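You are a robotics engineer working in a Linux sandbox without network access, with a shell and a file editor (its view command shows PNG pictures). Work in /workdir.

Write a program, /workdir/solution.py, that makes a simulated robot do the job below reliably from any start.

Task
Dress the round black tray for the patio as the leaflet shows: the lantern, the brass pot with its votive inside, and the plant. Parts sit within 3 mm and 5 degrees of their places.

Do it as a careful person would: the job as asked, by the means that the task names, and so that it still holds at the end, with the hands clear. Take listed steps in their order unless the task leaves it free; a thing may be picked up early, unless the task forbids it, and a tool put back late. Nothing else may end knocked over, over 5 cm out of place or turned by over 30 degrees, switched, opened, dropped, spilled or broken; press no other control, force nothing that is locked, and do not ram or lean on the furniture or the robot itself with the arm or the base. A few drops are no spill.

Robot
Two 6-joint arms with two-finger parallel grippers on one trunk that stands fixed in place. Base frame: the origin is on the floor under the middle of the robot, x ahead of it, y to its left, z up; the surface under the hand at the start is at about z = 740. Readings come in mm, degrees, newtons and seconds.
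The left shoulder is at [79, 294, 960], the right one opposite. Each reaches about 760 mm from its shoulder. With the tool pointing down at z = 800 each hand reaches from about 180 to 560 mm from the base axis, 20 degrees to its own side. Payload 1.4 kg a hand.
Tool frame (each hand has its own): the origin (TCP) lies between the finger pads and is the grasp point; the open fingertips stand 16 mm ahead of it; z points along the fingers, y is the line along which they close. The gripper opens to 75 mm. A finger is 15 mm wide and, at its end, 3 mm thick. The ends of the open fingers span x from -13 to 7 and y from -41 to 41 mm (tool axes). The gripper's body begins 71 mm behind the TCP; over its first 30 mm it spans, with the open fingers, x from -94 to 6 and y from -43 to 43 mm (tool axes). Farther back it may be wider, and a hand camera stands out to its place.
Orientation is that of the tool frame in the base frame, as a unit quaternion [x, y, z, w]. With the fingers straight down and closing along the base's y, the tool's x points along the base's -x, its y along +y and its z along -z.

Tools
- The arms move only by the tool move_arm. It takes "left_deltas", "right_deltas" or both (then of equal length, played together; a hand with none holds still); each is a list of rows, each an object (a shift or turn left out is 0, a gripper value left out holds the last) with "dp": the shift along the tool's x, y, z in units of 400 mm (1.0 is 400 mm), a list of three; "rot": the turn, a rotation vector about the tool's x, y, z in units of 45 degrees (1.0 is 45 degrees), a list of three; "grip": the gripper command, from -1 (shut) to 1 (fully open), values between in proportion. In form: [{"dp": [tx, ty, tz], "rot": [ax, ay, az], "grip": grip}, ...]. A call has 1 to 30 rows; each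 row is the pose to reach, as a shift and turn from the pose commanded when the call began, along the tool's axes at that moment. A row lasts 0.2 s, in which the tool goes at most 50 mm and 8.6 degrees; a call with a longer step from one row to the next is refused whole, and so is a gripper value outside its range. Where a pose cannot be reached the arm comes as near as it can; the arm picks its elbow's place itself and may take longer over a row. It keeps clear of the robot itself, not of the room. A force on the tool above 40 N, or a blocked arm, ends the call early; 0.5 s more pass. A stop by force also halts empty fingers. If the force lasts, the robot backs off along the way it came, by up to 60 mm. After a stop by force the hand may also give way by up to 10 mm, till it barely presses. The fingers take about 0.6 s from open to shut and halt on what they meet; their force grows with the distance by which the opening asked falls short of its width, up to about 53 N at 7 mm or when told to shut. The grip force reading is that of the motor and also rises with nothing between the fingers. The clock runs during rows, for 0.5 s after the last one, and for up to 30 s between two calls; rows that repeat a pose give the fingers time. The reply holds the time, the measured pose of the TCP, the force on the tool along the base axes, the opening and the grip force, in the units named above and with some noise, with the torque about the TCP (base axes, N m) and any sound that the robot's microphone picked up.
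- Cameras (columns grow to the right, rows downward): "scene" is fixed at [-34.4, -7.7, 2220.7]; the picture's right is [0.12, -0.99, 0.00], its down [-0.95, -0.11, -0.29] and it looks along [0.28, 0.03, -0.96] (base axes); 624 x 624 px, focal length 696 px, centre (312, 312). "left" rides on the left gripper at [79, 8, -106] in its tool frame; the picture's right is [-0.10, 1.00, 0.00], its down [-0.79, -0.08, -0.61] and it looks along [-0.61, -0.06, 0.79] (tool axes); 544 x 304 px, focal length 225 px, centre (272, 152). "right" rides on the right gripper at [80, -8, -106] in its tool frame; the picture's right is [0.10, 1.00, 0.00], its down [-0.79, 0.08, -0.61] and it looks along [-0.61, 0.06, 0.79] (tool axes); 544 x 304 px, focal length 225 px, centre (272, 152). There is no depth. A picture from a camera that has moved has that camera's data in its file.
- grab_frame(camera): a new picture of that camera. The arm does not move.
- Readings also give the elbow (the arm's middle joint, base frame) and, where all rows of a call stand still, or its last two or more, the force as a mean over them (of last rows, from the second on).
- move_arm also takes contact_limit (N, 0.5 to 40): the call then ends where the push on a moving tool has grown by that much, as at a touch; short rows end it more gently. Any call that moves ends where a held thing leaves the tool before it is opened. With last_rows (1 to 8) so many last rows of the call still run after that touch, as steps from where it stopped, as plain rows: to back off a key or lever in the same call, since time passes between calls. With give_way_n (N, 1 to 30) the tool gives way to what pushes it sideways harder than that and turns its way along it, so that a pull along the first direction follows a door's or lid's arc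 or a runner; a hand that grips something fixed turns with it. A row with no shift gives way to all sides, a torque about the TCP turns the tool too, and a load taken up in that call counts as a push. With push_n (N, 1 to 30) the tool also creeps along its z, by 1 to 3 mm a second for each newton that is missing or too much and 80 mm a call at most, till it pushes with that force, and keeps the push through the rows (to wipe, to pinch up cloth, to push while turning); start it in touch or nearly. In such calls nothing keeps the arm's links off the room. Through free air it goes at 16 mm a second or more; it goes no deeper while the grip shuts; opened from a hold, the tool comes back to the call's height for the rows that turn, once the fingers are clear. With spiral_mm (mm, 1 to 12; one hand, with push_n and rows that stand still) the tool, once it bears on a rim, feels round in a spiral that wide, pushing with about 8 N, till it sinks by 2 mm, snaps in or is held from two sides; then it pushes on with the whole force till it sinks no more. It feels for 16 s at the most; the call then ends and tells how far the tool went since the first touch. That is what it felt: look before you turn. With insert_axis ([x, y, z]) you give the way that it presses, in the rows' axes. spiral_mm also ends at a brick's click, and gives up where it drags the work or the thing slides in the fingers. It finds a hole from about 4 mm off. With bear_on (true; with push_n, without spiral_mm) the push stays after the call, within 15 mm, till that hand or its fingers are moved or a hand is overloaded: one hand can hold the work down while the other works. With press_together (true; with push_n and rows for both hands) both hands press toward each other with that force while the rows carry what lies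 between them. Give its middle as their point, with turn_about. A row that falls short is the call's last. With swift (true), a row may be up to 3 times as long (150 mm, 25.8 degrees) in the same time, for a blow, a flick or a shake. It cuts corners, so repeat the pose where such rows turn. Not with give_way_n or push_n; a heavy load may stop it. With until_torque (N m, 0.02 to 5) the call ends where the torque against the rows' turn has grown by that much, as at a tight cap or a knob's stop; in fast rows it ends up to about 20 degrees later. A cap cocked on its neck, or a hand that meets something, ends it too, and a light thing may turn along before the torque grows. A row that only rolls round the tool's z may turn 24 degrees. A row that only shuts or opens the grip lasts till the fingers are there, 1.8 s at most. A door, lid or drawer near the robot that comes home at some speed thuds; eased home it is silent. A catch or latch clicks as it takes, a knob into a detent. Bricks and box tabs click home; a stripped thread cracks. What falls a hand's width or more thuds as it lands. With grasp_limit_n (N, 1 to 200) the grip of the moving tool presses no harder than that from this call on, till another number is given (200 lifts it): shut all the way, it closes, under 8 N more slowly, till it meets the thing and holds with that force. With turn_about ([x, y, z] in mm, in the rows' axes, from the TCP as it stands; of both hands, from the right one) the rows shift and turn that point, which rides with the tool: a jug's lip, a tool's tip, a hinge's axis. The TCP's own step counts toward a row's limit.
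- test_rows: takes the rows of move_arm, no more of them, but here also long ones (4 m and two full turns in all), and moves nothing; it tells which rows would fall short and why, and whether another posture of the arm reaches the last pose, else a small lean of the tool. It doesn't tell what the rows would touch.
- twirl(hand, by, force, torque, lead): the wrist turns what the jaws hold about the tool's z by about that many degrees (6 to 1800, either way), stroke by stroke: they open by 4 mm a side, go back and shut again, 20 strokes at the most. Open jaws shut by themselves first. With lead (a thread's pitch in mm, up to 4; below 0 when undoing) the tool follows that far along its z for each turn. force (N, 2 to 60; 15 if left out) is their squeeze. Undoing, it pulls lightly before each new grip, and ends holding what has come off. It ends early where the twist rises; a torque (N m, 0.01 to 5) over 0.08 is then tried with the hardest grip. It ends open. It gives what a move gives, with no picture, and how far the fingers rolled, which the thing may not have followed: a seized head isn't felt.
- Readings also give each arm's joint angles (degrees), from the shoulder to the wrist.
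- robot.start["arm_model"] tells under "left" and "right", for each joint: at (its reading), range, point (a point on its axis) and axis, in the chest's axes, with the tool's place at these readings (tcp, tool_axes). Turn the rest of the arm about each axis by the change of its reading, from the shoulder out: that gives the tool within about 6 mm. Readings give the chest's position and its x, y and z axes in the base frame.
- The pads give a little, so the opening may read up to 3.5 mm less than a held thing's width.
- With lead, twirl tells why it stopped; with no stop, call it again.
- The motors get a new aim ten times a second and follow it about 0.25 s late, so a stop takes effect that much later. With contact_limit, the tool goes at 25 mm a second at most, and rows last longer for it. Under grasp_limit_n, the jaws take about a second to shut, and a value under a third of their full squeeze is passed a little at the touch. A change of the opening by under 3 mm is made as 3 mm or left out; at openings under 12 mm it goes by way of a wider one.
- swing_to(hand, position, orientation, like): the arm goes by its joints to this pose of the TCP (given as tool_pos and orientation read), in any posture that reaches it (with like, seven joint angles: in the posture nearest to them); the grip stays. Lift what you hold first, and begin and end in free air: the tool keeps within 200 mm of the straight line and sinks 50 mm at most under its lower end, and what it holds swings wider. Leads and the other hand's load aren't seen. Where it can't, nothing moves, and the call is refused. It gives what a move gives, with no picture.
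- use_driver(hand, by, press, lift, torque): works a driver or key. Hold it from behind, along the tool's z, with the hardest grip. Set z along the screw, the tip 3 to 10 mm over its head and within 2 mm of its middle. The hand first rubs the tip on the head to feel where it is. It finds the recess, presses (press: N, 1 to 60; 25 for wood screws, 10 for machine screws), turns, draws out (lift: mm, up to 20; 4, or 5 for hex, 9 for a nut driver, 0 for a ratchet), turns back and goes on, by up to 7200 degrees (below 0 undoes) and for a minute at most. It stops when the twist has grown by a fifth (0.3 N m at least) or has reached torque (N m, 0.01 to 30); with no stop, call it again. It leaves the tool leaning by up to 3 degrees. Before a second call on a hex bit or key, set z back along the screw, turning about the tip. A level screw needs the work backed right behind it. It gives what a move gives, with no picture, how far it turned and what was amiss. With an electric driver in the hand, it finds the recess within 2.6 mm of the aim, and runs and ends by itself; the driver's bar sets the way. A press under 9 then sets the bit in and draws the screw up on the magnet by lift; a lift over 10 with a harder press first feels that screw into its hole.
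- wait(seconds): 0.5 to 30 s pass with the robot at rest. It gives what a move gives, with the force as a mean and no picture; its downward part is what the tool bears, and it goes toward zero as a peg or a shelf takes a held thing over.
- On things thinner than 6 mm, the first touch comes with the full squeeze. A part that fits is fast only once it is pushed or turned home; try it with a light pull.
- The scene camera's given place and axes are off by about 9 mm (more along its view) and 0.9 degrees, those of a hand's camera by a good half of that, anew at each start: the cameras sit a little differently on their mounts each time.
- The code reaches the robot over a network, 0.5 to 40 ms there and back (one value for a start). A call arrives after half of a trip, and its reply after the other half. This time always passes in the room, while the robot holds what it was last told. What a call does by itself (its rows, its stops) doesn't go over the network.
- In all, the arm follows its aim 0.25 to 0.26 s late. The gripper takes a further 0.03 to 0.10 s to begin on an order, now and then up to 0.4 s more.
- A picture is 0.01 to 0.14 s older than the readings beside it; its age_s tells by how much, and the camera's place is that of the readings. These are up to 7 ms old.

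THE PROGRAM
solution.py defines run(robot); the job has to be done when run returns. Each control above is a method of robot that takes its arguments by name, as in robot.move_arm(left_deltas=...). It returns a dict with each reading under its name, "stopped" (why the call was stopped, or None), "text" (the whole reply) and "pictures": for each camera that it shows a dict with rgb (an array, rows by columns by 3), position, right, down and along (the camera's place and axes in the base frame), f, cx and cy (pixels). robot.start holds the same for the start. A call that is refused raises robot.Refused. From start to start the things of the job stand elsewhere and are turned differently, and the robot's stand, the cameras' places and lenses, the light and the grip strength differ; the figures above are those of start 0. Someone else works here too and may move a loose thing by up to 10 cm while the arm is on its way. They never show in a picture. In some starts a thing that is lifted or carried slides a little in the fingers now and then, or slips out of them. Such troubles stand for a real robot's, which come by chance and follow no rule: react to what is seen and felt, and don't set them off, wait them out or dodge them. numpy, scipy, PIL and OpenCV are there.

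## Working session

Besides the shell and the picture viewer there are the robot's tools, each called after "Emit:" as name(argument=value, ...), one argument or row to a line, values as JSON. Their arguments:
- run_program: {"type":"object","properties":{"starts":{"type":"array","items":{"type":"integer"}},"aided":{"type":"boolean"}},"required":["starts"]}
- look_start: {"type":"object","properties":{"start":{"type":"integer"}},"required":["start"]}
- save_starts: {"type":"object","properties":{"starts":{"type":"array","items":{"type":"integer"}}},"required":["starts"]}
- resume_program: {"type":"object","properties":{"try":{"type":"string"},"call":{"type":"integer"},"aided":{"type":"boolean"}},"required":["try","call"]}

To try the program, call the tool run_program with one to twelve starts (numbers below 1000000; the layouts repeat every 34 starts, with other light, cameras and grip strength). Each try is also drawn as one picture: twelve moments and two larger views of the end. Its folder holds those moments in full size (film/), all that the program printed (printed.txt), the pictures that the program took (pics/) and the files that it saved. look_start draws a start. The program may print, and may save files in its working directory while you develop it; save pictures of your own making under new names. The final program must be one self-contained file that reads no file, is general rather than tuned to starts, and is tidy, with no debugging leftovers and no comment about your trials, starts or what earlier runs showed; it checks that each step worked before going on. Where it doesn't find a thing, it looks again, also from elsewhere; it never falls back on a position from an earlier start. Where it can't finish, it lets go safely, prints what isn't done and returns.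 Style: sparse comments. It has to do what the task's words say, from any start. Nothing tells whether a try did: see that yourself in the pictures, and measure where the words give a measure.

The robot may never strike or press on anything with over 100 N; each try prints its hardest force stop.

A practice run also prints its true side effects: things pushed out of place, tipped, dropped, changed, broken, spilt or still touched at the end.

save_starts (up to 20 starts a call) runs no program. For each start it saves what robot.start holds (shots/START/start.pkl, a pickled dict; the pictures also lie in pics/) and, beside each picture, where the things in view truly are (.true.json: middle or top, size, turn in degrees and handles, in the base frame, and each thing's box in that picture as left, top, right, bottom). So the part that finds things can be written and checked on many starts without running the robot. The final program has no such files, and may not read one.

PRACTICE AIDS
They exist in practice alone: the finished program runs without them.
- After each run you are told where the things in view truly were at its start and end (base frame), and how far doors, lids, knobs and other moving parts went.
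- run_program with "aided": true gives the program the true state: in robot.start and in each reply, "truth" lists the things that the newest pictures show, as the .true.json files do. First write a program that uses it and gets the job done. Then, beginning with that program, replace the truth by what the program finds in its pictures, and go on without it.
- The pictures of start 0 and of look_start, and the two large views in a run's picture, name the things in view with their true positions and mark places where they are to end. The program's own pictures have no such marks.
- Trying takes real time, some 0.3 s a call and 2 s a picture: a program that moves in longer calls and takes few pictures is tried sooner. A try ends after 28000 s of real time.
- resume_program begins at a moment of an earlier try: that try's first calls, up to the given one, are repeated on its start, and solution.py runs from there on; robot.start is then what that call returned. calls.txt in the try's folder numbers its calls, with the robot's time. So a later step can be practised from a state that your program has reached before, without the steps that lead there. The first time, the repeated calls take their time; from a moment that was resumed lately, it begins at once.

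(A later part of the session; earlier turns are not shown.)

```bash
cd /workdir; cat src/c_arm.py src/f_plan.py
```

```text
# ---------------------------------------------------------------- arms

MOUNTS = {'left': (-28.441, -31.367, 91.766), 'right': (-30.581, -27.72, 81.083)}
ZERO, WOBBLE, LASH, FLEX, FOOT, LENS = (slice(6 * k, 6 * k + 6) for k in range(6))
WOBBLE_SIZE = np.array([.06, .06, .07, .12, .12, .1]) * RAD
STIFFNESS = np.array([80., 80, 80, 10, 10, 10])
FINGER_CUTS = ((16, -4.5, 6, 2.5), (9, -10, 7.5, 3), (1, -17, 8, 3.8), (-8, -23, 9, 5), (-17, -29, 9.5, 6.3),
               (-28, -36, 10.5, 10), (-40, -48, 11.5, 14), (-52, -68, 12.5, 18), (-62, -94, 14, 18))
FINGER_DOTS = np.array([(x, y, z) for z, back, front, thick in FINGER_CUTS
                        for x in np.linspace(back, front, int((front - back) / 22) + 2) for y in (0, thick)])
BODY_BALLS = np.array([(x, y, -76, 15) for x in (-76, -44, -8) for y in (-30, 0, 30)]
                      + [(-44, 0, z, 33) for z in (-100, -130, -160, -185)] + [(-80, 0, -100, 16)]
                      + [(x, 0, -118, 10) for x in (5, 25, 45, 62)] + [(85, 0, -115, 26)], float)
HAND_RADII = np.r_[BODY_BALLS[:, 3], np.zeros(2 * len(FINGER_DOTS))]


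def hand_dots(opening):
    finger = FINGER_DOTS + [0, opening / 2, 0]
    return np.vstack([BODY_BALLS[:, :3], finger, finger * [1, -1, 1]])


class Friction:
    """Learns how far each joint's command has to lead the joint, and where a stop has left the robot's command."""

    def __init__(self):
        self.x = np.r_[np.zeros(6), .39, .48, .34, 1.05, 1, .87, 0, -.03, -.04, 0, -.45, 0, 0, .135, .15, .35, .13, 0, 0]
        self.P = np.diag(np.r_[[.12] * 6, .08, [.15] * 5, 0, .02, .02, .2, .3, 0, 0, .025, .025, .2, .2, 0, 0, [0] * 6] ** 2)

    @staticmethod
    def terms(way, torque, per_kg):
        diagonal = [np.eye(6) * v[..., None] for v in (1 + 0 * way, way, torque, way * abs(torque))]
        return np.concatenate(diagonal + [-(per_kg / STIFFNESS / RAD)[..., None]], -1)

    def expect_load(self, kg):
        k = len(self.x) - 1
        self.x[k] = kg
        self.P[k] = self.P[:, k] = 0
        self.P[k, k] = (kg / 4) ** 2

    def expect_offset(self, twists):
        self.P[-6:, -6:] += 1.5 ** 2 * (twists @ twists.T + 4 * np.eye(6))

    def learn(self, terms, twists, ran, lead, travel):
        """Learns from the joints that ran. Returns how far the robot's command is from the one assumed."""
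        to_joints = np.linalg.solve(twists.T @ twists + .1 * np.eye(6), twists.T)
        H, surprise = np.c_[terms, -to_joints][ran], (lead - terms @ self.x)[ran]
        self.P[:6, :6] += np.diag(np.full(6, .02 ** 2 + .07 ** 2 * min(travel, 1)))
        gain = self.P @ H.T @ np.linalg.inv(H @ self.P @ H.T + np.diag(.17 ** 2 + surprise ** 2 / 6))
        step = gain @ surprise
        self.x += step[:-6]
        self.P -= gain @ H @ self.P
        return to_joints @ step[-6:]


class Arm:
    """One arm: where it truly is, and moves that make up for its friction."""

    def __init__(self, job, name):
        self.job, self.name, self.side = job, name, 1 if name == 'left' else -1
        self.shoulder = np.array([60., 300. * self.side, 960.])
        self.error = np.zeros(36)
        self.error[LASH] = np.array([-.19, -.1, -.035, -.08, -.14, -.09]) * RAD
        self.error[FLEX] = np.array([0, .05, .02, .6, .8, 0]) * RAD
        self.error[FOOT] = sigmas((9, 0, -3), (0, -1, 0))
        self.index = job.belief.add(self, np.r_[
            np.array([.8, .8, .8, 2.5, 1.5, 1.5]) * RAD, WOBBLE_SIZE, np.full(6, .05 * RAD),
            np.array([0, .06, .08, .3, .4, 0]) * RAD, sigmas((7, 2, 3), (.4, .6, 0)), sigmas((4.5, 3, 6), .45)])
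        start = job.robot.start
        self.q = self.command = self.reading(start)
        self.width, self.opening = start[name + '_width'], OPEN
        self.mount = pose(turn(np.array(MOUNTS[name]) * RAD), [79.5, 7.8 * self.side, -106.3])
        self.lash, self.camera_offsets = np.zeros(6), []
        self.pictured(start['pictures'][name])
        self.friction = Friction()
        self.held = self.hold = None
        self.hand_looks = 0

    def nudge(self, step):
        self.error += step

    def reading(self, reply):
        a, s = reply[self.name + '_joint angles'], -self.side
        q = np.array([s * a[0], a[1], a[3], a[4], s * (90 - a[5]), s * a[6]]) * RAD
        T, points, axes = chain(self.shoulder, q)
        J = np.cross(axes, T[:3, 3] - points).T
        return q + J.T @ np.linalg.solve(J @ J.T + 30 ** 2 * 20 * np.eye(3), reply[self.name + '_tool_pos'] - T[:3, 3])

    def pictured(self, picture):
        """Refines the reading by the camera's pose in a picture, whose place is given with a steady offset."""
        T, points, axes = chain(self.shoulder, self.q)
        camera = T @ self.mount
        off = gap(pose(np.transpose([picture[k] for k in ('right', 'down', 'along')]), picture['position']), camera)
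        self.camera_offsets.append(off * [1, 1, 1, 0, 0, 0])
        J = np.c_[np.cross(axes, camera[:3, 3] - points), axes].T
        noise = np.diag(sigmas(.13, .03) / (.05 * RAD)) ** 2
        self.moved(self.q + J.T @ np.linalg.solve(J @ J.T + noise, off - np.median(self.camera_offsets, 0)))

    def torques(self, q):
        T, points, axes = chain(self.shoulder, q)
        spot = self.held.T @ [0, 0, self.held.shape.height / 2, 1] if self.held else np.array([0, 0, 0, 1.])
        per_kg = load_lever(points, axes, (T @ spot)[..., :3])
        return own_weight(points, axes) + (self.held.shape.kg if self.held else 0) * per_kg, per_kg

    def twists(self):
        """How a degree of each joint's command shifts and turns the commanded pose, in mm."""
        _, points, axes = chain(self.shoulder, self.command)
        return np.c_[np.cross(axes, self.shoulder + [400, 0, -100] - points), 250 * axes].T * RAD

    def slack(self, q, lash):
        e = self.error
        return e[ZERO] + e[WOBBLE] + e[LASH] * lash + e[FLEX] * self.torques(q)[0]

    def footing(self):
        return nudged(shift(*self.shoulder), self.error[FOOT]) @ shift(*-self.shoulder)

    def links(self, q, lash=0.):
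        T, points, axes = chain(self.shoulder, q + self.slack(q, lash))
        foot = self.footing()
        return foot @ T, carry(foot, points), axes @ foot[:3, :3].T

    def balls(self, q, opening):
        """Centres and radii of balls that cover the links and the hand, and the tool's pose."""
        T, points, axes = self.links(q)
        links = [points[..., k, :] * (1 - f) + points[..., k + 1, :] * f
                 for k, steps in ((1, (.45, .7)), (2, (0, .2, .4, .6, .8)), (3, (0,))) for f in steps]
        links.append(points[..., 4, :] + 55 * axes[..., 4, :])
        radii = np.r_[np.full(len(links) - 1, 46.), 38, HAND_RADII]
        return np.concatenate([np.stack(links, -2), carry(T, hand_dots(opening))], -2), radii, T

    def tool(self):
        return self.links(self.q, self.lash)[0]

    def lens(self):
        return nudged(self.mount, self.error[LENS])

    def camera(self):
        return self.tool() @ self.lens()

    def solve(self, T, lash=0.):
        """The readings at which the tool truly has these poses."""
        bent = joints_for(self.shoulder, inverse(self.footing()) @ T)
        return bent - self.slack(bent - self.slack(bent, lash), lash)

    def jacobian(self, spot, with_lens=False):
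        """How a spot that rides on the tool, or on the camera, depends on all estimates."""
        T, points, axes = self.links(self.q, self.lash)
        joints = np.c_[np.cross(axes, spot - points), axes].T
        lens = lever(spot - (T @ self.lens())[:3, 3]) @ both(T) * with_lens
        J = np.zeros((6, len(self.job.belief.P)))
        J[:, self.index] = np.hstack([joints, joints, joints * self.lash, joints * self.torques(self.q)[0],
                                      lever(spot - points[0]), lens])
        return J

    def moved(self, q, via=()):
        """Follows the play in the joints to a new reading, and lets the local calibration fade."""
        for step in np.diff([self.q, *via, q], axis=0):
            self.lash = np.clip(self.lash + step / (.2 * RAD), -1, 1)
        keep = np.exp(-norm(q - self.q) / (35 * RAD))
        P, index = self.job.belief.P, self.index[WOBBLE]
        P[index] *= keep
        P[:, index] *= keep
        self.job.belief.loosen(index, WOBBLE_SIZE * np.sqrt(1 - keep ** 2))
        self.error[WOBBLE] *= keep
        self.q = q

    def send(self, commands, opening=None, **limits):
        """Plays joint commands, one to a row. False if the robot cut them short."""
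        if opening is not None:
            self.opening = opening
        commands = np.clip(commands, LOW - 2.2 * RAD, HIGH + 2.2 * RAD)
        for first in range(0, len(commands), 30):
            part = commands[first:first + 30]
            steps = inverse(chain(self.shoulder, self.command)[0]) @ chain(self.shoulder, part)[0]
            turns = Rotation.from_matrix(steps[:, :3, :3]).as_rotvec() / (45 * RAD)
            rows = [{'dp': (T[:3, 3] / 400).tolist(), 'rot': w.tolist(), 'grip': 2 * self.opening / OPEN - 1}
                    for T, w in zip(steps, turns)]
            try:
                self.reply = self.job.robot.move_arm(**{self.name + '_deltas': rows}, **limits)
            except self.job.robot.Refused as refusal:
                raise Trouble(f'a move of the {self.name} arm was refused') from refusal
            self.command, self.width = part[-1], self.reply[self.name + '_width']
            idle = self.job.other(self)
            idle.moved(idle.reading(self.reply))  # it may creep
            short = any('out of reach' in key for key in self.reply)
            if short or self.reply['stopped']:
                dbg('CUT', self.name, self.reply['stopped'], [k for k in self.reply if 'reach' in k])
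                for arm in self.job.arms if self.reply['stopped'] else [self]:
                    arm.command = arm.reading(self.reply)
                    arm.friction.expect_offset(arm.twists())
                return False
        return True

    def play(self, path, opening=None, touching=False, hold=1):
        """Follows joint readings, one to a row, with the commands leading by the friction."""
        path = np.vstack([self.q, path])
        steps = np.diff(path, axis=0)
        way = np.sign(steps) * (abs(steps).sum(0) > .08 * RAD)
        way = np.vstack([way[:1], way])
        for k in range(1, len(way)):
            way[k] = np.where(abs(steps[k - 1]) > .003 * RAD, way[k], way[k - 1])
        commands = path + Friction.terms(way, *self.torques(path)) @ self.friction.x * RAD
        rows = [self.command]
        for u in commands:
            size = gap(*chain(self.shoulder, np.array([u, rows[-1]]))[0])
            n = int(max(norm(size[:3]) / 46, norm(size[3:]) / (8 * RAD))) + 1
            rows.extend(np.linspace(rows[-1], u, n + 1)[1:])
        done = self.send(rows[1:] + rows[-1:] * hold, opening)
        q = self.reading(self.reply)
        run = np.where(np.logical_and.accumulate((way[1:] == way[-1])[::-1])[::-1], steps, 0).sum(0)
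        ran = way[-1] * (run + q - path[-1]) > .15 * RAD
        self.moved(q, [q - run - q + path[-1]] if done and len(steps) > 1 and (abs(run - steps.sum(0)) > .1 * RAD).any() else ())
        if not done:
            if not self.reply['stopped']:
                self.command = q + (commands - path)[norm(path - q, axis=1).argmin()]  # a move that falls short keeps its lead
            raise Trouble(f'the {self.name} arm was stopped')
        if not touching:
            terms, lead = Friction.terms(way[-1], *self.torques(q)), (self.command - q) / RAD
            self.command = self.command + self.friction.learn(terms, self.twists(), ran, lead, norm(path[-1] - path[0])) * RAD
        dbg('play', self.name[0], len(rows), 'q', q / RAD, 'err', (q - path[-1]) / RAD, 'way', way[-1].astype(int), level=2)

    def travel(self, legs, speed=40., opening=None, touching=False):
        """Runs along legs of closely spaced joint readings, easing in and out of each."""
        path = []
        for leg in legs:
            T = chain(self.shoulder, leg)[0]
            length = np.maximum(norm(np.diff(T[:, :3, 3], axis=0), axis=1), norm(np.diff(leg, axis=0), axis=1) * 330)
            way = np.r_[0, np.cumsum(length + 1e-9)]
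            pace = np.minimum(np.arange(int(way[-1] / speed) + 3) + 1, 3.)
            f = np.cumsum(np.minimum(pace, pace[::-1]))
            path.append(np.column_stack([np.interp(f / f[-1] * way[-1], way, joint) for joint in leg.T]))
        self.play(np.vstack(path), opening, touching)

    def glide(self, goal, speed=2.5, touching=False):
        """A slow straight move that ends as exactly at a tool pose as the joints allow."""
        start, end = self.tool(), self.solve(goal, self.lash)
        end = self.solve(goal, np.clip(self.lash + (end - self.q) / (.2 * RAD), -1, 1))
        step = gap(goal, start)
        f = np.linspace(0, 1, int(np.clip(max(norm(step[:3]), 200 * norm(step[3:])) / speed, 3, 26)) + 1)[:, None]
        path = self.solve(nudged(start, f * step))
        if not np.isfinite(path).all() or not within(end, -2 * RAD):
            raise Trouble(f'the {self.name} arm cannot reach that far')
        self.play((path + (1 - f) * (self.q - path[0]) + f * (end - path[-1]))[1:], touching=touching)

    def grips(self):
        return self.hold.least < self.width < self.hold.width + 9

    def grip(self, opening, newtons=200):
        """Sets the fingers, with the joints relaxed to the middle of their friction."""
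        rest = self.q + Friction.terms(np.zeros(6), *self.torques(self.q)) @ self.friction.x * RAD
        done = self.send(np.linspace(self.command, rest, 3)[[1, 2, 2, 2, 2, 2]], opening, grasp_limit_n=newtons)
        for _ in range(8 * (opening == 0)):
            before = self.width
            done = done and self.send(np.array([rest] * 3))
            if before - self.width < .4:
                break
        self.moved(self.reading(self.reply))
        if not done:
            raise Trouble(f'the {self.name} hand was stopped')


# ---------------------------------------------------------------- planning

POST = Shape([(0, 0), (52, 0), (52, 125), (0, 125)])
GUARD = Shape([(-156, 0), (156, 0), (156, 63), (-156, 63)], depth=850)
LOW_ZONE = Shape([(-150, 0), (170, 0), (170, 38), (-150, 38)], depth=500)
TALL_ZONE = Shape([(0, 0), (300, 0), (300, 300), (0, 300)], depth=500)
WALL = Shape([(0, 0), (60, 0), (60, 600), (0, 600)], depth=2000)
PARKED = np.array([72, -5, 95, 80, 0, 0]) * RAD


class Planner(Scene):
    """Collision-free moves and places to look from."""

    def solids(self, ignore=()):
        """The things, the robot's own stand, the wall and the neighbours' stretches of the table."""
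        if self.tray.T is None:
            return self.bodies(ignore) + [TRUNK]
        low = 800 + 4 * min(self.setbacks, 4)
        zones = (LOW_ZONE, 0, low), (LOW_ZONE, 0, -low), (TALL_ZONE, 190, 920), (TALL_ZONE, 190, -920), (WALL, 440, 0)
        return self.bodies(ignore) + [TRUNK] + [(zone, shift(*self.tray.spot() + [x, y, 0])) for zone, x, y in zones]

    def clearance(self, arm, q, opening=None, ignore=(), floor=TABLE, alone=False):
        """The least distance to anything, for each row of joint readings. alone: as if it had no load and no partner."""
        centres, radii, T = arm.balls(q, arm.width if opening is None else opening)
        big = radii >= 15
        as_read = carry(shift(z=-797) @ chain(arm.shoulder, q)[0], hand_dots(OPEN))
        guard = 4 * (GUARD.distance(as_read) - np.maximum(radii[9:], 6.5) - 6).min(-1)
        if arm.held and not alone:
            skin = carry(T @ arm.held.T, arm.held.shape.skin)
            centres, radii = np.concatenate([centres, skin], -2), np.r_[radii, np.zeros(skin.shape[-2])]
            big = np.r_[big, np.arange(skin.shape[-2]) % 9 == 0]
        room = (centres[..., Z] - radii).min(-1) - floor
        room = np.where(room > 0, room * (1 + 2 * alone), room)
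        for shape, there in self.solids([arm.held, *ignore]):
            room = np.minimum(room, (shape.distance(carry(inverse(there), centres)) - radii).min(-1) + shape.give)
        post = POST.distance(centres[..., 8:, :] - arm.shoulder + [0, 0, 70]) - radii[8:]
        own = norm(centres[..., 8:, :][..., big[8:], None, :] - centres[..., None, :4, :], axis=-1) - radii[8:][big[8:], None] - 38
        room = np.min([room, guard, post.min(-1), own.min((-1, -2))], 0)
        if alone:
            return room
        theirs, sizes, _ = self.other(arm).balls(self.other(arm).q, self.other(arm).width)
        keep = (sizes >= 15) | (np.arange(len(sizes)) % 6 == 0)
        few = big | (np.arange(len(radii)) % 6 == 0)
        apart = norm(centres[..., few, None, :] - theirs[keep], axis=-1) - radii[few, None] - sizes[keep] - 20
        return np.minimum(room, apart.min((-1, -2)))

    @staticmethod
    def leg(arm, a, b):
        """Joint readings from a to b: straight and without tipping the hand, if the arm can."""
        ends = arm.links(np.array([a, b]))[0]
        f = np.linspace(0, 1, int(max(norm(ends[1, :3, 3] - ends[0, :3, 3]) / 14, abs(b - a).max() / (4 * RAD))) + 3)[:, None]
        plain = a + f * (b - a)
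        R = arm.links(plain)[0][:, :3, :3]
        up = (R @ unit(ends[0, 2, :3] * (1 - f) + ends[1, 2, :3] * f)[..., None])[..., 0]
        level = arm.solve(pose(turn(np.cross(up, [0, 0, 1])) @ R, ends[0, :3, 3] * (1 - f) + ends[1, :3, 3] * f))
        level[[0, -1]] = a, b
        smooth = within(level[1:-1], -RAD).all() and abs(np.diff(level, axis=0)).max() < 12 * RAD
        return level if smooth else plain

    @staticmethod
    def raised(arm, q, height):
        """Readings that put the tool this much higher, as straight above as the arm can."""
        T = arm.links(q)[0]
        inward = unit((arm.shoulder - T[:3, 3]) * [1, 1, 0])
        for back in (0, 15, 40):
            higher = arm.solve(shift(*inward * back + [0, 0, height]) @ T)
            if within(higher):
                return higher
        return np.clip(q - [0, height / 450, 0, 0, 0, 0], LOW, HIGH)

    def route(self, arm, goal, opening, level, margin=14.):
        """The shortest low way to these readings that keeps clear, if possible above a level, as a list of legs."""
        ends = np.array([arm.q, goal])
        spots = arm.links(ends)[0][:, :3, 3]
        floor = TABLE + 14
        at_ends = self.clearance(arm, ends, opening, floor=floor)
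        checked = {}

        def free(a, b):
            key = a.tobytes() + b.tobytes()
            if key not in checked:
                leg = self.leg(arm, a, b)
                T = arm.links(leg)[0]
                needed = margin
                for k in (0, 1):
                    away = np.maximum(norm(T[:, :3, 3] - spots[k], axis=1), 100 * abs(leg - ends[k]).max(1))
                    aside = norm(T[:, :2, 3] - spots[k, :2], axis=1) + 60 * abs(leg - ends[k])[:, [0, 4, 5]].max(1)
                    needed = np.minimum(needed, at_ends[k] - 2 + .08 * away + .3 * aside)
                checked[key] = leg if (self.clearance(arm, leg, opening, floor=floor) >= needed).all() else None
            return checked[key]

        def attempt(stops):
            stops = [q for k, q in enumerate(stops) if k == 0 or abs(q - stops[k - 1]).max() > 1e-4]
            legs = []
            for a, b in zip(stops, stops[1:]):
                legs.append(free(a, b))
                if legs[-1] is None:
                    return None
            return legs

        top = spots[:, Z].max()
        heights = [(0, 0)] + sorted({tuple(np.maximum(z - spots[:, Z], 0)) for z in np.r_[
            spots[:, Z].min() + np.arange(15, top - spots[:, Z].min(), 25), top + np.array([0, 15, 30, 50, 75, 105, 140, 190])]})
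        heights.sort(key=lambda pair: (spots[:, Z] + pair).min() < level)
        stages = [[self.raised(arm, q, h) if h > 1 else q for q, h in zip(ends, pair)] for pair in heights]
        for a, b in stages:
            legs = attempt([arm.q, a, b, goal])
            if legs is not None:
                return legs
        random = np.random.default_rng(0)
        starts = [a for a, _ in stages if attempt([arm.q, a]) is not None]
        stops = [b for _, b in stages if attempt([b, goal]) is not None]
        for k in range(260):
            a, b = starts[random.integers(len(starts))], stops[random.integers(len(stops))]
            f = random.uniform()
            via = a + f * (b - a) + random.normal(size=6) * (6 + k / 8) * RAD
            if within(via) and (not arm.held or arm.links(via)[0][2, :3] @ arm.tool()[2, :3] > .9 - k / 600):
                legs = attempt([arm.q, a, via, b, goal])
                if legs is not None:
                    return legs
        if margin > 5:
            return self.route(arm, goal, opening, level, 5.)
        raise Trouble(f'no free way for the {arm.name} arm')

    def go(self, arm, goal, opening=None, level=TABLE):
        """Moves to these readings, and sets the empty fingers on the way, once they have room."""
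        if opening is not None and opening > arm.width + 3:
            higher = np.array([self.raised(arm, arm.q, height) for height in range(0, 100, 15)])
            now, *wider = (self.clearance(arm, higher, width) for width in np.linspace(arm.width, opening, 3))
            if first := np.argmax(np.min(wider, 0) > np.minimum(now - 1, 12)):
                dbg('room to open', 15 * first, now[0], np.min(wider, 0)[0])
                self.go(arm, higher[first])
        legs = self.route(arm, goal, None if opening is None else max(opening, arm.width), level)
        dbg('go', arm.name, len(legs), arm.links(goal)[0][:3, 3], goal / RAD, level=2)
        if legs:
            arm.travel(legs, 26. if arm.held else 42., opening)
        elif opening is not None:
            arm.grip(opening)

    def park(self, arm, insist=True):
        """Swings an arm out to its side, if need be after the other one."""
        goal = PARKED * [arm.side, 1, 1, 1, 1, 1]
        try:
            if abs(goal - arm.q).max() > 3 * RAD:
                self.go(arm, goal, None if arm.held else OPEN)
        except Trouble:
            if not insist or self.other(arm).hold:
                raise
            self.park(self.other(arm), False)
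            self.park(arm, False)

    @staticmethod
    def strain(q):
        """A cost for postures near the joints' limits or with the arm stretched out."""
        spare = np.minimum(q - LOW, HIGH - q)
        spare[..., 2] = np.minimum(spare[..., 2], q[..., 2] - STRETCHED)
        return (np.maximum(1 - spare / (22 * RAD), 0) ** 2).sum(-1) + .15 * (q[..., 4:] ** 2).sum(-1)

    def viewpoints(self, arm, probes, distance, slant=15., bearing=None, twist=None, row=62, lowest=0., through=()):
        """Readings at which these points show well above the fingers, at about this distance and slant; best first."""
        spot = probes.mean(0)
        home = np.arctan2(*(arm.shoulder - spot)[1::-1])
        d, tilt, around, roll = grid(distance * np.array([.85, 1, 1.2, 1.5]), np.arange(0, 80, 9) * RAD,
                                     np.arange(0, 360, 20) * RAD, np.array([0, -30, 30, -60, 60, -90, 90, -125, 125, 180]) * RAD)
        aimed = shift(*spot) @ spin(Z, home + around + np.pi) @ spin(Y, np.pi - tilt) @ shift(z=-d) @ spin(Z, roll + np.pi / 2)
        tools = aimed @ spin(X, np.arctan2(row - CENTRE[1], FOCAL)) @ inverse(arm.lens())
        q = arm.solve(tools)
        cost = abs(tilt / RAD - slant) / 14 + 3.5 * abs(np.log(d / distance)) + self.strain(q) + .4 * norm(q - arm.q, axis=1)
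        if bearing is not None:
            cost += 3 * np.sin(tilt) * abs(wrap(home + around - bearing))
        if twist is not None:
            cost += 3 * abs(q[:, 5] - twist)
        order = np.argsort(cost)
        order = order[within(q[order], 2 * RAD) & (tools[order, Z, 3] > lowest)]
        centres, radii, _ = self.other(arm).balls(self.other(arm).q, self.other(arm).width)
        for first in range(0, len(order), 60):
            batch = order[first:first + 60]
            for k in batch[self.clearance(arm, q[batch], OPEN) > 18]:
                eye = aimed[k, :3, 3]
                ray = np.linspace(probes, eye, 25).reshape(-1, 3)
                if (norm(ray[:, None] - centres, axis=2) > radii + 6).all() and not self.hidden(probes, eye, through, 12., 1.):
                    yield q[k]

    def view_from(self, arm, spot, distance, slant=15., **wishes):
        """Moves the camera to where it sees a spot."""
        self.go_to_any(arm, self.viewpoints(arm, spot + circle(18, 0, np.arange(4) * np.pi / 2), distance, slant, **wishes))

    def go_to_any(self, arm, goals):
        for goal in itertools.islice(goals, 6):
            try:
                return self.go(arm, goal, None if arm.held else OPEN)
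            except Trouble as trouble:
                dbg('no way', trouble)
        raise Trouble(f'the {arm.name} camera finds no place to look from')
```

```bash
cd /workdir; cat src/e_scene.py
```

```text
# ---------------------------------------------------------------- the scene

SLIDES = (.8, (1, 1, 3), 2), (.8, (2, 2, 13), 3), (.5, (7, 7, 9), 10)
SHOVES = (.62, (5, 5, .3), (.3, .3, 4)), (.62, (12, 12, 1), (1, 1, 10))
SPRIG_RESTS = (23, [0]), (63, [0]), (45, [-20, 20, 40]), (107, [90]), (130, [0, 30, 60])
SPRIG_PROBES = np.array(
    [(r, z, 0) for r, z in ((0, 72), (0, 86), (0, 101), (0, 116), (0, 130), (12, 85), (-12, 85), (13, 102), (-13, 102), (11, 119), (-11, 119))]
    + [(0, z, 1) for z in (4, 12, 20, 28, 36, 44, 52)]
    + [(r, z, 2) for r, z in ((28, 85), (-28, 85), (28, 115), (-28, 115), (0, 145), (14, 141), (-14, 141))]
    + [(r, z, 3) for r, z in ((0, -6), (9, 15), (-9, 15), (9, 35), (-9, 35), (12, 54), (-12, 54))], float)
SLAB = Shape([(-152, 0), (152, 0), (152, 68), (-152, 68)], depth=1040), shift(z=829)
PROP = Shape([(0, 0), (193, 0), (134, 265)], depth=250)
BOARD = np.array([(20, -210, 40), (20, 210, 40), (134, 210, 265), (134, -210, 265)], float)
TRUNK = Shape([(-130, 0), (50, 0), (50, 550), (-130, 550)], depth=280), shift(z=890)


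class Scene:
    """All that is known about the arms and the things, and the ways to learn more by looking."""

    def __init__(self, robot):
        self.robot, self.belief = robot, Belief()
        self.left, self.right = self.arms = [Arm(self, name) for name in ('left', 'right')]
        self.parts = {name: Thing(self.belief, name) for name in SHAPES if name not in ('hand', 'sprig')}
        self.sprigs = [Thing(self.belief, 'sprig') for _ in HOLES]
        self.tray, self.planter, self.leaflet, self.block = (self.parts[name] for name in ('tray', 'planter', 'leaflet', 'block'))
        self.wood, self.setbacks = {}, 0
        self.random = np.random.default_rng(0)

    def known(self):
        return [thing for thing in [*self.parts.values(), *self.sprigs] if thing.T is not None]

    def bodies(self, ignore=()):
        """Shapes and poses of the things and of the robot's stand."""
        things = [thing for thing in self.known() if thing not in ignore]
        return [(thing.shape, thing.pose()) for thing in things] + [(PROP, self.leaflet.T)] * (self.leaflet in things) + [SLAB]

    def other(self, arm):
        return self.right if arm is self.left else self.left

    def look(self, arm, *first):
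        """Takes a picture and refines all estimates by it."""
        picture = self.robot.grab_frame(camera=arm.name)['pictures'][arm.name]
        arm.pictured(picture)
        view = View(picture['rgb'], arm)
        dbg_view(self, view, 'before', first)
        if arm.hand_looks < 4 and arm.width > OPEN - 1 and not arm.held:
            self.see_hand(view)
        view.mask_hand()
        view.mask_arm(self.other(arm))
        eye = arm.camera()[:3, 3]
        rest = sorted(self.known(), key=lambda thing: norm(thing.spot() - eye) / thing.shape.radius ** .5)
        for thing in [*first, *(thing for thing in rest if thing not in first)]:
            self.track(view, thing, thing in first or thing.missed > 0)
        view.camera, view.q, view.lash = arm.camera(), arm.q, arm.lash
        dbg_view(self, view, 'after', first)
        return view

    def absorb(self, fit, relative, blur):
        H = np.linalg.solve(np.eye(6) + fit.H * blur ** 2, fit.H)

        def measure():
            T, J = relative()
            return gap(fit.T, T) + fit.rest, J

        self.belief.fuse(measure, H)

    def rest(self, thing, host, spot, play):
        """Takes into account that a thing stands flat on a spot of its host, within some play."""
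        def measure():
            left = np.r_[spot() - thing.spot(), np.cross(thing.pose()[:3, 2], [0, 0, 1])]
            return left, thing.jacobian() - lever(thing.spot() - host.spot()) @ host.jacobian() * [[1], [1], [1], [0], [0], [0]]

        self.belief.fuse(measure, np.diag(sigmas((play, play, .6), (.3, .3, 1e3)) ** -2))

    def see_hand(self, view):
        arm = view.arm

        def relative():
            lens, J = arm.lens(), np.zeros((6, len(self.belief.P)))
            J[:, arm.index[LENS]] = -both(lens).T @ lever(-lens[:3, 3])
            return inverse(lens), J

        T, J = relative()
        fit = view.fit(SHAPES['hand'], T, J @ self.belief.P @ J.T)
        dbg('hand', arm.name, fit and (fit.count, round(fit.match, 2)))
        if fit and fit.match > .6:
            self.absorb(fit, relative, sigmas(.25, .25))
            arm.hand_looks += 1

    def relative(self, arm, thing):
        """A thing's pose as an arm's camera sees it, and how that depends on the estimates."""
        camera = arm.camera()
        return inverse(camera) @ thing.pose(), both(camera).T @ (thing.jacobian() - arm.jacobian(thing.spot(), True))

    def in_front(self, arm, thing):
        back = inverse(arm.camera())
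        return [(shape, back @ T) for shape, T in self.bodies([thing])]

    def hidden(self, points, eye, ignore, *margins):
        return any(shape.hides(carry(inverse(T), points), (inverse(T) @ np.r_[eye, 1])[:3], *margins).any() for shape, T in self.bodies(ignore))

    def covered(self, thing):
        """Whether a part as wide as it stands or hangs close over it, and shades its edges."""
        offsets = [other.spot() - thing.spot() for other in self.parts.values()
                   if other is not thing and other.T is not None and -8 < other.shape.radius - thing.shape.radius < 40]
        return not thing.holder and any(norm(off[:2]) < 20 and -2 < off[Z] < thing.shape.height + 12 for off in offsets)

    def track(self, view, thing, follow=False):
        """Refines the estimates by one thing's outline. follow: also if it has moved a little."""
        arm = view.arm
        T, J = self.relative(arm, thing)
        if norm(T[:3, 3]) > 700 or not len(view.visible(thing.shape, T)):
            return None
        S, others = J @ self.belief.P @ J.T, self.in_front(arm, thing)
        faded, lattice = thing.shape.fades if thing.shaded else None, thing.name == 'sleeve'
        if lattice and thing.holder is self.other(arm):
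            faded, follow = PALE, False  # from the side, any of its rows may pass for its foot
        fit, moved = view.fit(thing.shape, T, S, others, faded), None
        if lattice and thing.holder is arm and fit and fit.count < 130:
            return None  # a glimpse of it fits in too many ways
        axes = both(arm.camera())
        for content, *slip in (SLIDES if thing.holder else SHOVES) if follow and fit and fit.count >= 24 else ():
            if fit.match < content / (1 + (thing is self.tray)):
                again = view.fit(thing.shape, T, S + axes.T @ thing.spread(*slip) @ axes, others, faded)
                sure = .85 if fit.count < 60 and self.covered(thing) else .6
                if again and again.match > max(sure, fit.match + (1 - content) / 2 + 3 / fit.count) and again.count > .7 * fit.count:
                    dbg('moved', thing.name, fit.match, again.match, gap(again.T, fit.T) / sigmas(1, 1))
                    fit, moved = again, slip
        for slide in (-8, 8, -16, 16) if follow and thing.shape.tip and fit and fit.count >= 20 and fit.match < .8 else ():
            slip = 4 * abs(thing.pose()[:3, 2]), 0
            again = view.fit(thing.shape, T @ shift(z=slide), S + axes.T @ thing.spread(*slip) @ axes, others)
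            if again and again.match > max(.87, fit.match + .12 + 2 / fit.count) and again.count > .9 * fit.count:
                dbg('moved along', slide, fit.count, fit.match, again.count, again.match, gap(again.T, fit.T) / sigmas(1, 1))
                fit, moved = again, (4 * slip[0] + 1, 1)
        if moved:
            thing.loosen(*moved)
        view.fits[thing] = fit
        if fit and fit.match > .45:
            self.absorb(fit, lambda: self.relative(arm, thing), sigmas((.2, .2, .4), .35))
            thing.missed = 0
        elif fit and fit.count >= 30 and fit.likeness < .25 and not self.covered(thing):
            thing.missed += 1
        if thing.name == 'votive' and not thing.holder and fit and fit.match > .4 and self.wrong_end(view, thing):
            dbg('FLIP', thing.name)
            thing.put(thing.T @ shift(z=thing.shape.height) @ spin(X, np.pi), sigmas(3, 2))
        return fit

    def wrong_end(self, view, votive):
        """Whether its other end faces the camera than was thought: the top shows wax, the bottom pink glass."""
        camera = view.arm.camera()
        sight = camera[:3, 3] - votive.middle()
        facing = unit(sight) @ votive.T[:3, 2]
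        dots = carry(votive.T, circle(7, 37 * (facing > 0), np.arange(12) * np.pi / 6))
        seen = carry(inverse(camera), dots)
        if abs(facing) < .58 or norm(sight) > 400 or not view.shows(seen).all() or self.hidden(dots, camera[:3, 3], [votive], 4., 1.5):
            return False
        return abs(sample(self.colours(view)['pink'], pixels(seen), cv2.INTER_NEAREST).mean() - (facing < 0)) > .8

    @staticmethod
    def replay(views):
        """Goes through earlier pictures, with each one's arm taken to stand as it did then."""
        for view in views:
            arm = view.arm
            now = arm.q, arm.lash
            arm.moved(view.q)
            arm.lash = view.lash
            yield view
            view.camera = arm.camera()
            arm.moved(now[0])
            arm.lash = now[1]

    def revisit(self, views, thing):
        """Tracks a newly found thing in earlier pictures."""
        for view in self.replay(views):
            self.track(view, thing)

    def square_up(self, views):
        """Corrects the heading of all estimates by the edges of table and stand, which run along the base's axes."""
        edges, J = [], 0
        for view in self.replay(views):
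            edges.append(view.skews(view.arm.camera()))
            J += view.arm.jacobian(view.camera[:3, 3], True)[5:] / len(views)
        for arm in self.arms:
            J[:, arm.index[WOBBLE]] = 0
        (skews, lengths), headings = np.hstack(edges), np.arange(-1.5, 1.5, .01) * RAD
        votes = np.exp(-((headings[:, None] - skews) / (.35 * RAD)) ** 2) @ np.minimum(lengths, 200)

        def heading():
            return sum(J[:, arm.index] @ arm.error for arm in self.arms)

        dbg('square up', headings[votes.argmax()] / RAD, votes.max())
        if votes.max() > 1200:
            goal = heading() - headings[votes.argmax()]
            self.belief.fuse(lambda: (goal - heading(), J), np.eye(1) / (.05 * RAD) ** 2)

    def colours(self, view):
        if not hasattr(view, 'masks'):
            view.masks = view.colours(self.wood.get(view.arm, 235 * WOOD))
        return view.masks

    def learn_wood(self, views):
        """The table's colour in an arm's camera, taken from around the tray."""
        found = []
        for view in views:
            ring = carry(inverse(view.camera), self.tray.spot() + circle(185, 0, np.arange(0, 6.28, .02)))
            found.extend(sample(view.rgb, pixels(ring))[view.shows(ring)])
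            vars(view).pop('masks', None)
        found = np.array(found, float)
        self.wood[views[0].arm] = np.median(found[found[:, 0] > 1.4 * found[:, 2]], axis=0)

    def candidates(self, views, shape, xs, ys, z, yaws, blur, lying):
        """The likeliest poses of a shape on a grid of places, best first."""
        x, y = grid(xs, ys)
        spots = np.c_[x, y, z + 0 * x]
        posture, marks, eye = np.eye(4), shape.paint, np.array([200., 0, 400] if yaws is None else [0, 0, 500.])
        if lying:
            posture, marks = shape.on_side, [(.6 * shape.radius, shape.radius, marks[0][2])]
            eye = np.array([-2 * shape.height, 0, shape.height / 2])
        painted, seen = np.zeros((2, len(marks) or 1, len(x)))
        for view, (k, (r, height, colour)) in itertools.product(views, enumerate(marks)):
            ring = circle(r, height, np.arange(8) * np.pi / 4)
            points = carry(inverse(view.camera), spots[:, None] + ring)
            seen[k] += view.shows(points).mean(1)
            painted[k] += (sample(self.colours(view)[colour], pixels(points), cv2.INTER_NEAREST) * (points[..., Z] > 25)).mean(1)
        paint = (painted / (seen + .15) + .05).prod(0) ** (1 / len(painted)) if marks else 1 + 0 * x
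        for thing in self.known():
            if thing.name not in ('tray', 'sprig') and not thing.holder and (z == TABLE or lying):
                paint *= thing.shape.distance(carry(inverse(thing.T), spots + [0, 0, 2])) > max(shape.radius - 25, 8 if lying else -9)
        chosen = np.argsort(-paint)[:min((paint > .25).sum(), 2000 if lying else 16000)]
        sums, edges = np.zeros((2, len(chosen), 1 if yaws is None else len(yaws))), shape.sketch(eye)
        for view, k in itertools.product(views, range(sums.shape[2])):
            sight = view.camera[:3, 3] - spots[chosen]
            facing = np.arctan2(sight[:, Y], sight[:, X]) if yaws is None else yaws[k]
            poses = inverse(view.camera) @ shift(*spots[chosen].T) @ spin(Z, facing) @ posture
            ahead = (abs(pixels(poses[:, :3, 3]) - CENTRE) < CENTRE + shape.span * FOCAL / 150).all(1) | (shape.span > 150)
            if ahead.any():
                sums[:, ahead, k] += np.clip(400 / norm(sight[ahead], axis=1), 0, 1) ** 2 * view.score(edges, poses[ahead], blur)
        scores, found = sums[0] / (sums[1] + .4) * paint[chosen, None], []
        for i in np.argsort(-scores.max(1)):
            if all(norm(spots[chosen[i]] - T[:3, 3]) > 20 for T in found):
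                found.append(shift(*spots[chosen[i]]) @ spin(Z, 0 if yaws is None else yaws[scores[i].argmax()]))
                dbg('  cand', spots[chosen[i]], round(scores[i].max(), 2), round(paint[chosen[i]], 2), level=2)
                if len(found) == 4:
                    break
        return [T @ spin(Z, half_turn) @ posture for T in found for half_turn in (0, np.pi)[:1 + lying]]

    def turn_planter(self, views, T):
        """The planter's pose, turned so that its holes lie on those in the pictures."""
        poses = T @ spin(Z, np.arange(0, 90, 3) * RAD)
        dots = np.vstack([hole + circle(r, 0, np.arange(8) * np.pi / 4) for hole in HOLES for r in (3, 6)])
        total = 0
        for view in views:
            points = carry(inverse(view.camera) @ poses, dots)
            light = view.lab[..., 0]
            rough = abs(cv2.GaussianBlur(light, (0, 0), .6) - cv2.GaussianBlur(light, (0, 0), 2.5))
            clear = ~SHAPES['planter'].hides(carry(poses, dots).reshape(-1, 3) - T[:3, 3], view.camera[:3, 3] - T[:3, 3], 6., 3.)
            total = total + (np.minimum(sample(rough, pixels(points)), 8) * view.shows(points) * clear.reshape(len(poses), -1)).sum(1)
        return poses[np.argmax(total)]

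    def find(self, thing, views, z=TABLE, near=None, reach=170, lying=False, lean=0.):
        """Searches pictures for a thing: standing, leaning by about so many degrees or lying. True if it was found."""
        xs, ys, yaws, blur, doubt = np.arange(130, 860, 4.), np.arange(-660, 720, 4.), None, 1.5, 5
        if lying:
            yaws, blur = np.arange(0, 180, 12) * RAD, 2
        elif thing is self.tray:
            xs, ys, blur, doubt = np.arange(200, 640, 8.), np.arange(-260, 340, 8.), 4, 20
        elif thing is self.leaflet:
            x, y, _ = self.tray.spot()
            xs, ys, yaws, blur = x + np.arange(160, 330, 5.), y + np.arange(-240, 240, 7.), np.arange(-18, 19, 2) * RAD, 2
        elif thing.name == 'block':
            yaws, blur = np.arange(0, 90, 9) * RAD, 2
        if near is not None:
            xs, ys = xs[abs(xs - near[X]) < reach], ys[abs(ys - near[Y]) < reach]
        thing.T, thing.holder, best = None, None, (0, None)
        sigma = sigmas((doubt, doubt, doubt / 2 + lean / 2), (doubt / 8 + lean, doubt / 8 + lean, 3 + 4 * lying))
        for T in self.candidates(views, thing.shape, xs, ys, z, yaws, blur, lying):
            if thing is self.planter and not lying:
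                T = self.turn_planter(views, T)
            good, count = 0, 12
            for view in views:
                back = inverse(view.camera)
                S = both(back) * sigma ** 2 @ both(back).T
                others = [(shape, back @ there) for shape, there in self.bodies()]
                fit = norm((back @ T)[:3, 3]) < 700 and view.fit(thing.shape, back @ T, S, others)
                if fit:
                    good, count = good + fit.match * fit.count, count + fit.count
            dbg('  try', thing.name, T[:3, 3], round(good / count, 2), count, level=2)
            merit = (good / count - .5) * (count if lying else 1)
            if merit > best[0] + .1 * (best[1] is not None):
                best = merit, T
        if best[1] is not None:
            thing.put(best[1], sigma if lying or lean else sigmas((doubt, doubt, .15), (.1, .1, 5 * (thing is not self.tray))))
            self.revisit(sorted(views, key=lambda view: norm(view.camera[:3, 3] - thing.spot())), thing)
        dbg('find', thing.name, thing.T is not None and thing.spot(), round(best[0], 2))
        return thing.T is not None

    def greenery(self, view):
        """How green each pixel is, and the height of what may hide a sprig there."""
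        rgb = cv2.GaussianBlur(np.float32(view.rgb), (0, 0), .8) * np.float32(WOOD / self.wood[view.arm])
        red, green, blue = cv2.split(rgb)
        excess = (green - np.maximum(red, blue)) / (green + red + .03)
        cover = np.where(view.free > 0, 0, 2000).astype(np.float32)
        back = inverse(view.camera)
        for shape, T in self.bodies([self.tray, *self.sprigs]):
            points = carry(T, subdivide(BOARD[[0, 1, 2, 3, 0]], 20) if shape is self.leaflet.shape else shape.skin)
            seen = carry(back, points)
            seen = seen[seen[:, Z] > 15]
            if len(seen) > 2 and shape is not PROP:
                inside = cv2.fillConvexPoly(np.zeros_like(view.free), cv2.convexHull(np.int32(pixels(seen))), 1)
                cover = np.maximum(cover, np.float32(inside * points[:, Z].max()))
                excess -= inside * (.08 * (shape is self.planter.shape) + (shape is self.leaflet.shape))
        return np.clip((excess - .03) / .09, 0, 1) * view.free, cover

    @staticmethod
    def sprig_shares(maps, middles, axes):
        """The green share of the leaves, the stem and beside each, given the leaves' middle and the way the top points."""
        total, weight = np.zeros((2, 4, len(middles)))
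        for view, (green, cover) in maps:
            eye = view.camera[:3, 3]
            across = unit(np.cross(axes, eye - middles))
            points = middles[:, None] + SPRIG_PROBES[:, :1] * across[:, None] + (SPRIG_PROBES[:, 1:2] - LEAVES) * axes[:, None]
            seen = carry(inverse(view.camera), points)
            uv = pixels(seen)
            value = sample(green, uv)
            counts = view.shows(seen) & ((value > .5) | (sample(cover, uv, cv2.INTER_NEAREST) < points[..., Z]))
            near = np.clip(400 / norm(eye - middles, axis=1), 0, 1.3) ** 2
            for k in range(4):
                group = SPRIG_PROBES[:, 2] == k
                total[k] += near * (value * counts)[:, group].mean(1)
                weight[k] += near * counts[:, group].mean(1)
        return total / (weight + .12)

    def leafy(self, view, sprig):
        T = sprig.pose()
        shares = self.sprig_shares([(view, self.greenery(view))], (T @ [0, 0, LEAVES, 1])[None, :3], T[None, :3, 2])
        dbg('leafy', shares[:, 0])
        return shares[0, 0] > .55

    def sprig_score(self, maps, middles, axes):
        """How well sprigs fit the pictures. One that does not lie flat on the table needs something to rest on."""
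        leaves, stem, by_leaves, by_stem = self.sprig_shares(maps, middles, axes)
        points = middles + np.array([0, 40, 70, 95])[:, None, None] * -axes
        room = np.min([shape.distance(carry(inverse(T), points)) for shape, T in self.bodies([self.leaflet, *self.sprigs])], 0)
        propped = (room[0] < 30) | (room[1:].min(0) < 10)
        raised = np.maximum(abs(middles[:, Z] - TABLE - 23), 80 * abs(axes[:, Z]))
        sunk = np.maximum(np.maximum(TABLE + 2 - points[3, :, Z], TABLE + 20 - points[0, :, Z]), np.minimum(16 - room[0], 20))
        return (leaves * (.6 + .6 * stem - .35 * by_stem - .3 * by_leaves)
                - np.clip(.015 * (raised - 3), 0, np.where(propped, .06, .4)) - .015 * np.maximum(sunk, 0))

    def socket(self, sprig, near):
        """Takes a sprig to stand in the hole of the block or the planter that is close to this point. False if there is none."""
        for host, holes in (self.block, SOCKETS), (self.planter, HOLES):
            for foot in holes - [0, 0, SPRIG_DEPTH] if host.T is not None else ():
                def spot():
                    return (host.pose() @ np.r_[foot, 1])[:3]

                if norm((spot() - near)[:2]) < 22:
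                    sprig.put(shift(*spot()), sigmas(8, 3))
                    self.rest(sprig, host, spot, .7)
                    sprig.loosen(0, 2)
                    return True
        return False

    def find_sprigs(self, views, sprigs):
        """Searches pictures for these sprigs; those that do not show become unknown."""
        maps = [(view, self.greenery(view)) for view in views]
        random = np.random.default_rng(0)
        x, y = grid(np.arange(130, 870, 7.), np.arange(-700, 330, 7.))

        def erase(sprig):
            for view, (green, cover) in maps:
                seen = carry(inverse(view.camera) @ sprig.pose(), sprig.shape.skin * [1.1, 1.1, 1])
                for part in (seen[sprig.shape.skin[:, Z] > 60], seen[sprig.shape.skin[:, Z] < 65]):
                    if part[:, Z].min() > 15:
                        hull = cv2.convexHull(np.int32(pixels(part)))
                        cv2.fillConvexPoly(green, hull, 0)
                        cv2.fillConvexPoly(cover, hull, 2000)

        def likeliest(height, rises):
            spots, total, weight = np.c_[x, y, TABLE + height + 0 * x], 0, .3
            for view, (green, cover) in maps:
                seen = carry(inverse(view.camera), spots)
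                value = sample(cv2.blur(green, (7, 7)), pixels(seen))
                counts = view.shows(seen) & ((value > .4) | (sample(cover, pixels(seen), cv2.INTER_NEAREST) < spots[:, Z]))
                total, weight = total + value * counts, weight + counts
            heading, rise = grid(np.arange(0, 360, 8 if rises != [90] else 360) * RAD, np.array(rises) * RAD)
            middles = spots[np.argsort(-total / weight)[:240]][random.permutation(240)[:150 // len(rises)]].repeat(len(rise), 0)
            axes = np.tile(circle(np.cos(rise), np.sin(rise), heading), (len(middles) // len(rise), 1))
            free = [1, 1, rises != [0]]
            for mm, share, keep in ((5, .12, 25), (3, .07, 10), (1.5, .03, 3)):
                best = np.argsort(-self.sprig_score(maps, middles, axes))[:keep].repeat(600 // keep)
                middles = middles[best] + random.normal(size=(len(best), 3)) * mm * free
                axes = unit(axes[best] + random.normal(size=(len(best), 3)) * share * free)
            scores = self.sprig_score(maps, middles, axes)
            return scores.max(), middles[scores.argmax()], axes[scores.argmax()]

        for sprig in self.sprigs:
            if sprig in sprigs:
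                sprig.T = sprig.holder = None
            elif sprig.T is not None:
                erase(sprig)
        for sprig in sprigs:
            score, middle, axis = max((likeliest(*rest) for rest in SPRIG_RESTS), key=lambda found: found[0])
            dbg('sprig', middle - 32 * axis, axis, score)
            if score < .5:
                return
            if axis[Z] < .9 or not self.socket(sprig, middle):
                sprig.put(along(axis, middle - LEAVES * axis), sigmas((4, 4, 2), (1.5, 1.5, 3)) if abs(axis[Z]) < .01 else sigmas(4, 3))
            self.revisit(views, sprig)
            erase(sprig)
```

```bash
cd /workdir; ls runs/056_start503 | grep -v -E "^v[0-9]" | head -20; ls runs/056_start503 | grep -E "^v(27[0-9]|28[01])|^v6[2-5]" | head -40; cat t178.py | head -40; cat t198.py
```

```text
calls.txt
film
film.png
log.pkl
log.txt
pics
printed.txt
snaps.pkl
solution.py
truth.pkl
v270.jpg
v272.jpg
v274.jpg
v276.jpg
v279.jpg
v281.jpg
v621.jpg
v624.jpg
v626.jpg
v628.jpg
v630.jpg
v632.jpg
v634.jpg
v636.jpg
v638.jpg
v640.jpg
v642.jpg
v653.jpg
v655.jpg
v657.jpg
v659.jpg
# per-run verdict from the last truths seen, and troubles
import sys,pickle,glob,re,numpy as np,collections
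PLAN={'round planter':(7.7,-84.7)}
PLAN.update({k:(-76.7,35.8) for k in('brass pot','scented votive','pot lid')});PLAN.update({k:(69.9,48.3) for k in('lantern base','battery candle','lattice sleeve','lantern lid')})
allp=[];alls=[]
for pat in sys.argv[1:]:
  for d in sorted(glob.glob(f'runs/{pat}*')):
    log=pickle.load(open(d+'/truth.pkl','rb'));txt=open(d+'/log.txt').read();last={};sp=[]
    for n,k,r in log:
        for x in r['truth'] or []:
            last[x['name']]=x
            if 'boxwood' in x['name'] and x['centre'][2]==858: sp=[s for s in sp if np.linalg.norm(np.subtract(s['centre'],x['centre']))>15]+[x]
    t=np.array(last['round tray']['centre'][:2]);pl=np.array(last['round planter']['centre'][:2])
    off={n:np.linalg.norm(last[n]['centre'][:2]-t-p) for n,p in PLAN.items()};w=max(off,key=off.get)
    so=[(round(float(np.linalg.norm(abs(s['centre'][:2]-pl)-24.5)),1),round(float(np.linalg.norm(abs(s['centre'][:2]-t-PLAN['round planter'])-24.5)),1),s['tilt']) for s in sp]
    allp+=list(off.values());alls+=so
    tr=collections.Counter(re.findall(r"TROUBLE.*?Trouble\('(.*?)'|(UNSTACK.*)|(CUT \w+)",txt))
    print(d[5:],len(log),f'worst {w} {off[w]:.1f} tilt',max(last[n]['tilt'] for n in PLAN),'sprigs',' '.join('%.1f/%.1f/%d'%s for s in so),'|',', '.join(f"{''.join(k)}x{v}" for k,v in tr.items())[:260])
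a=np.array(alls);print('parts rms %.2f max %.1f; sprigs vs planter rms %.2f max %.1f, vs tray rms %.2f max %.1f; tilts'%(np.sqrt(np.mean(np.square(allp))),max(allp),np.sqrt((a[:,0]**2).mean()),a[:,0].max(),np.sqrt((a[:,1]**2).mean()),a[:,1].max()),np.bincount(a[:,2].astype(int)))
import numpy as np,sys
P=dict(planter=(7.7,-84.7),pot=(-76.7,35.8),plid=(-76.7,35.8),base=(69.9,48.3),candle=(69.9,48.3),sleeve=(69.9,48.3),llid=(69.9,48.3))
def show(D):
  for n,d in D.items():
    t=np.array(d['tray'],float)
    out=[f"{k} {np.linalg.norm(np.array(d[k][:2])-t-P[k]):.1f}" for k in P if k in d]
    c=np.array(d['planter'][:2],float); a=np.radians((d['planter'][2]+45)%90-45)
    R=np.array([[np.cos(a),-np.sin(a)],[np.sin(a),np.cos(a)]])
    H=np.array([(x,y) for x in(-24.5,24.5) for y in(-24.5,24.5)])
    own=[np.linalg.norm(c+H@R.T-s,axis=1).min() for s in d['s']]
    ab=[np.linalg.norm(t+P['planter']+H-s,axis=1).min() for s in d['s']]
    print(n,*out,'| sprigs vs planter',np.round(own,1),'vs tray',np.round(ab,1))
if __name__=='__main__': show({
473:dict(tray=(395,145),base=(463,193),sleeve=(463,193),llid=(463,194),pot=(318,182),plid=(317,181),planter=(402,61,-90),s=[(427,86),(426,36),(379,87),(378,37)]),
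479:dict(tray=(431,102),base=(501,151),sleeve=(502,151),llid=(501,151),pot=(355,139),plid=(354,138),planter=(439,17,90),s=[(415,-7),(415,42),(465,-6),(464,42)]),
481:dict(tray=(433,90),base=(503,139),sleeve=(502,140),llid=(502,139),pot=(357,127),plid=(356,126),planter=(442,5,-90),s=[(418,-20),(418,30),(467,-19),(467,30)]),
467:dict(tray=(324,-47),base=(395,2),candle=(394,1),sleeve=(394,2),llid=(395,3),pot=(248,-10),plid=(248,-10),planter=(333,-133,-90),s=[(359,-107),(309,-108),(309,-157),(360,-156)]),
482:dict(tray=(351,7),base=(422,55),sleeve=(421,56),llid=(422,54),pot=(275,42),plid=(274,41),planter=(359,-77,0),s=[(384,-102),(335,-52),(335,-100),(384,-53)]),
490:dict(tray=(414,1),base=(484,49),sleeve=(485,49),llid=(483,49),pot=(336,37),plid=(336,36),planter=(422,-84,-90),s=[(446,-59),(447,-108),(398,-108),(399,-60)]),
486:dict(tray=(464,-11),base=(534,37),candle=(534,37),sleeve=(535,37),llid=(535,38),pot=(387,24),plid=(387,24),planter=(472,-95,-90),s=[(448,-120),(449,-70),(497,-70),(496,-119)]),
480:dict(tray=(474,-41),base=(544,7),sleeve=(544,7),llid=(544,6),pot=(398,-7),plid=(397,-7),planter=(481,-126,-90),s=[(505,-150),(506,-102),(456,-150),(454,-101)]),
492:dict(tray=(445,45),base=(515,93),sleeve=(514,94),llid=(514,94),pot=(367,81),plid=(367,81),planter=(453,-39,-90),s=[(478,-63),(478,-14),(429,-63),(430,-13)]),
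471:dict(tray=(324,-9),base=(394,39),sleeve=(395,39),llid=(394,40),pot=(248,26),plid=(248,25),planter=(332,-94,-90),s=[(309,-69),(358,-69),(358,-118),(306,-118)]),
})
```

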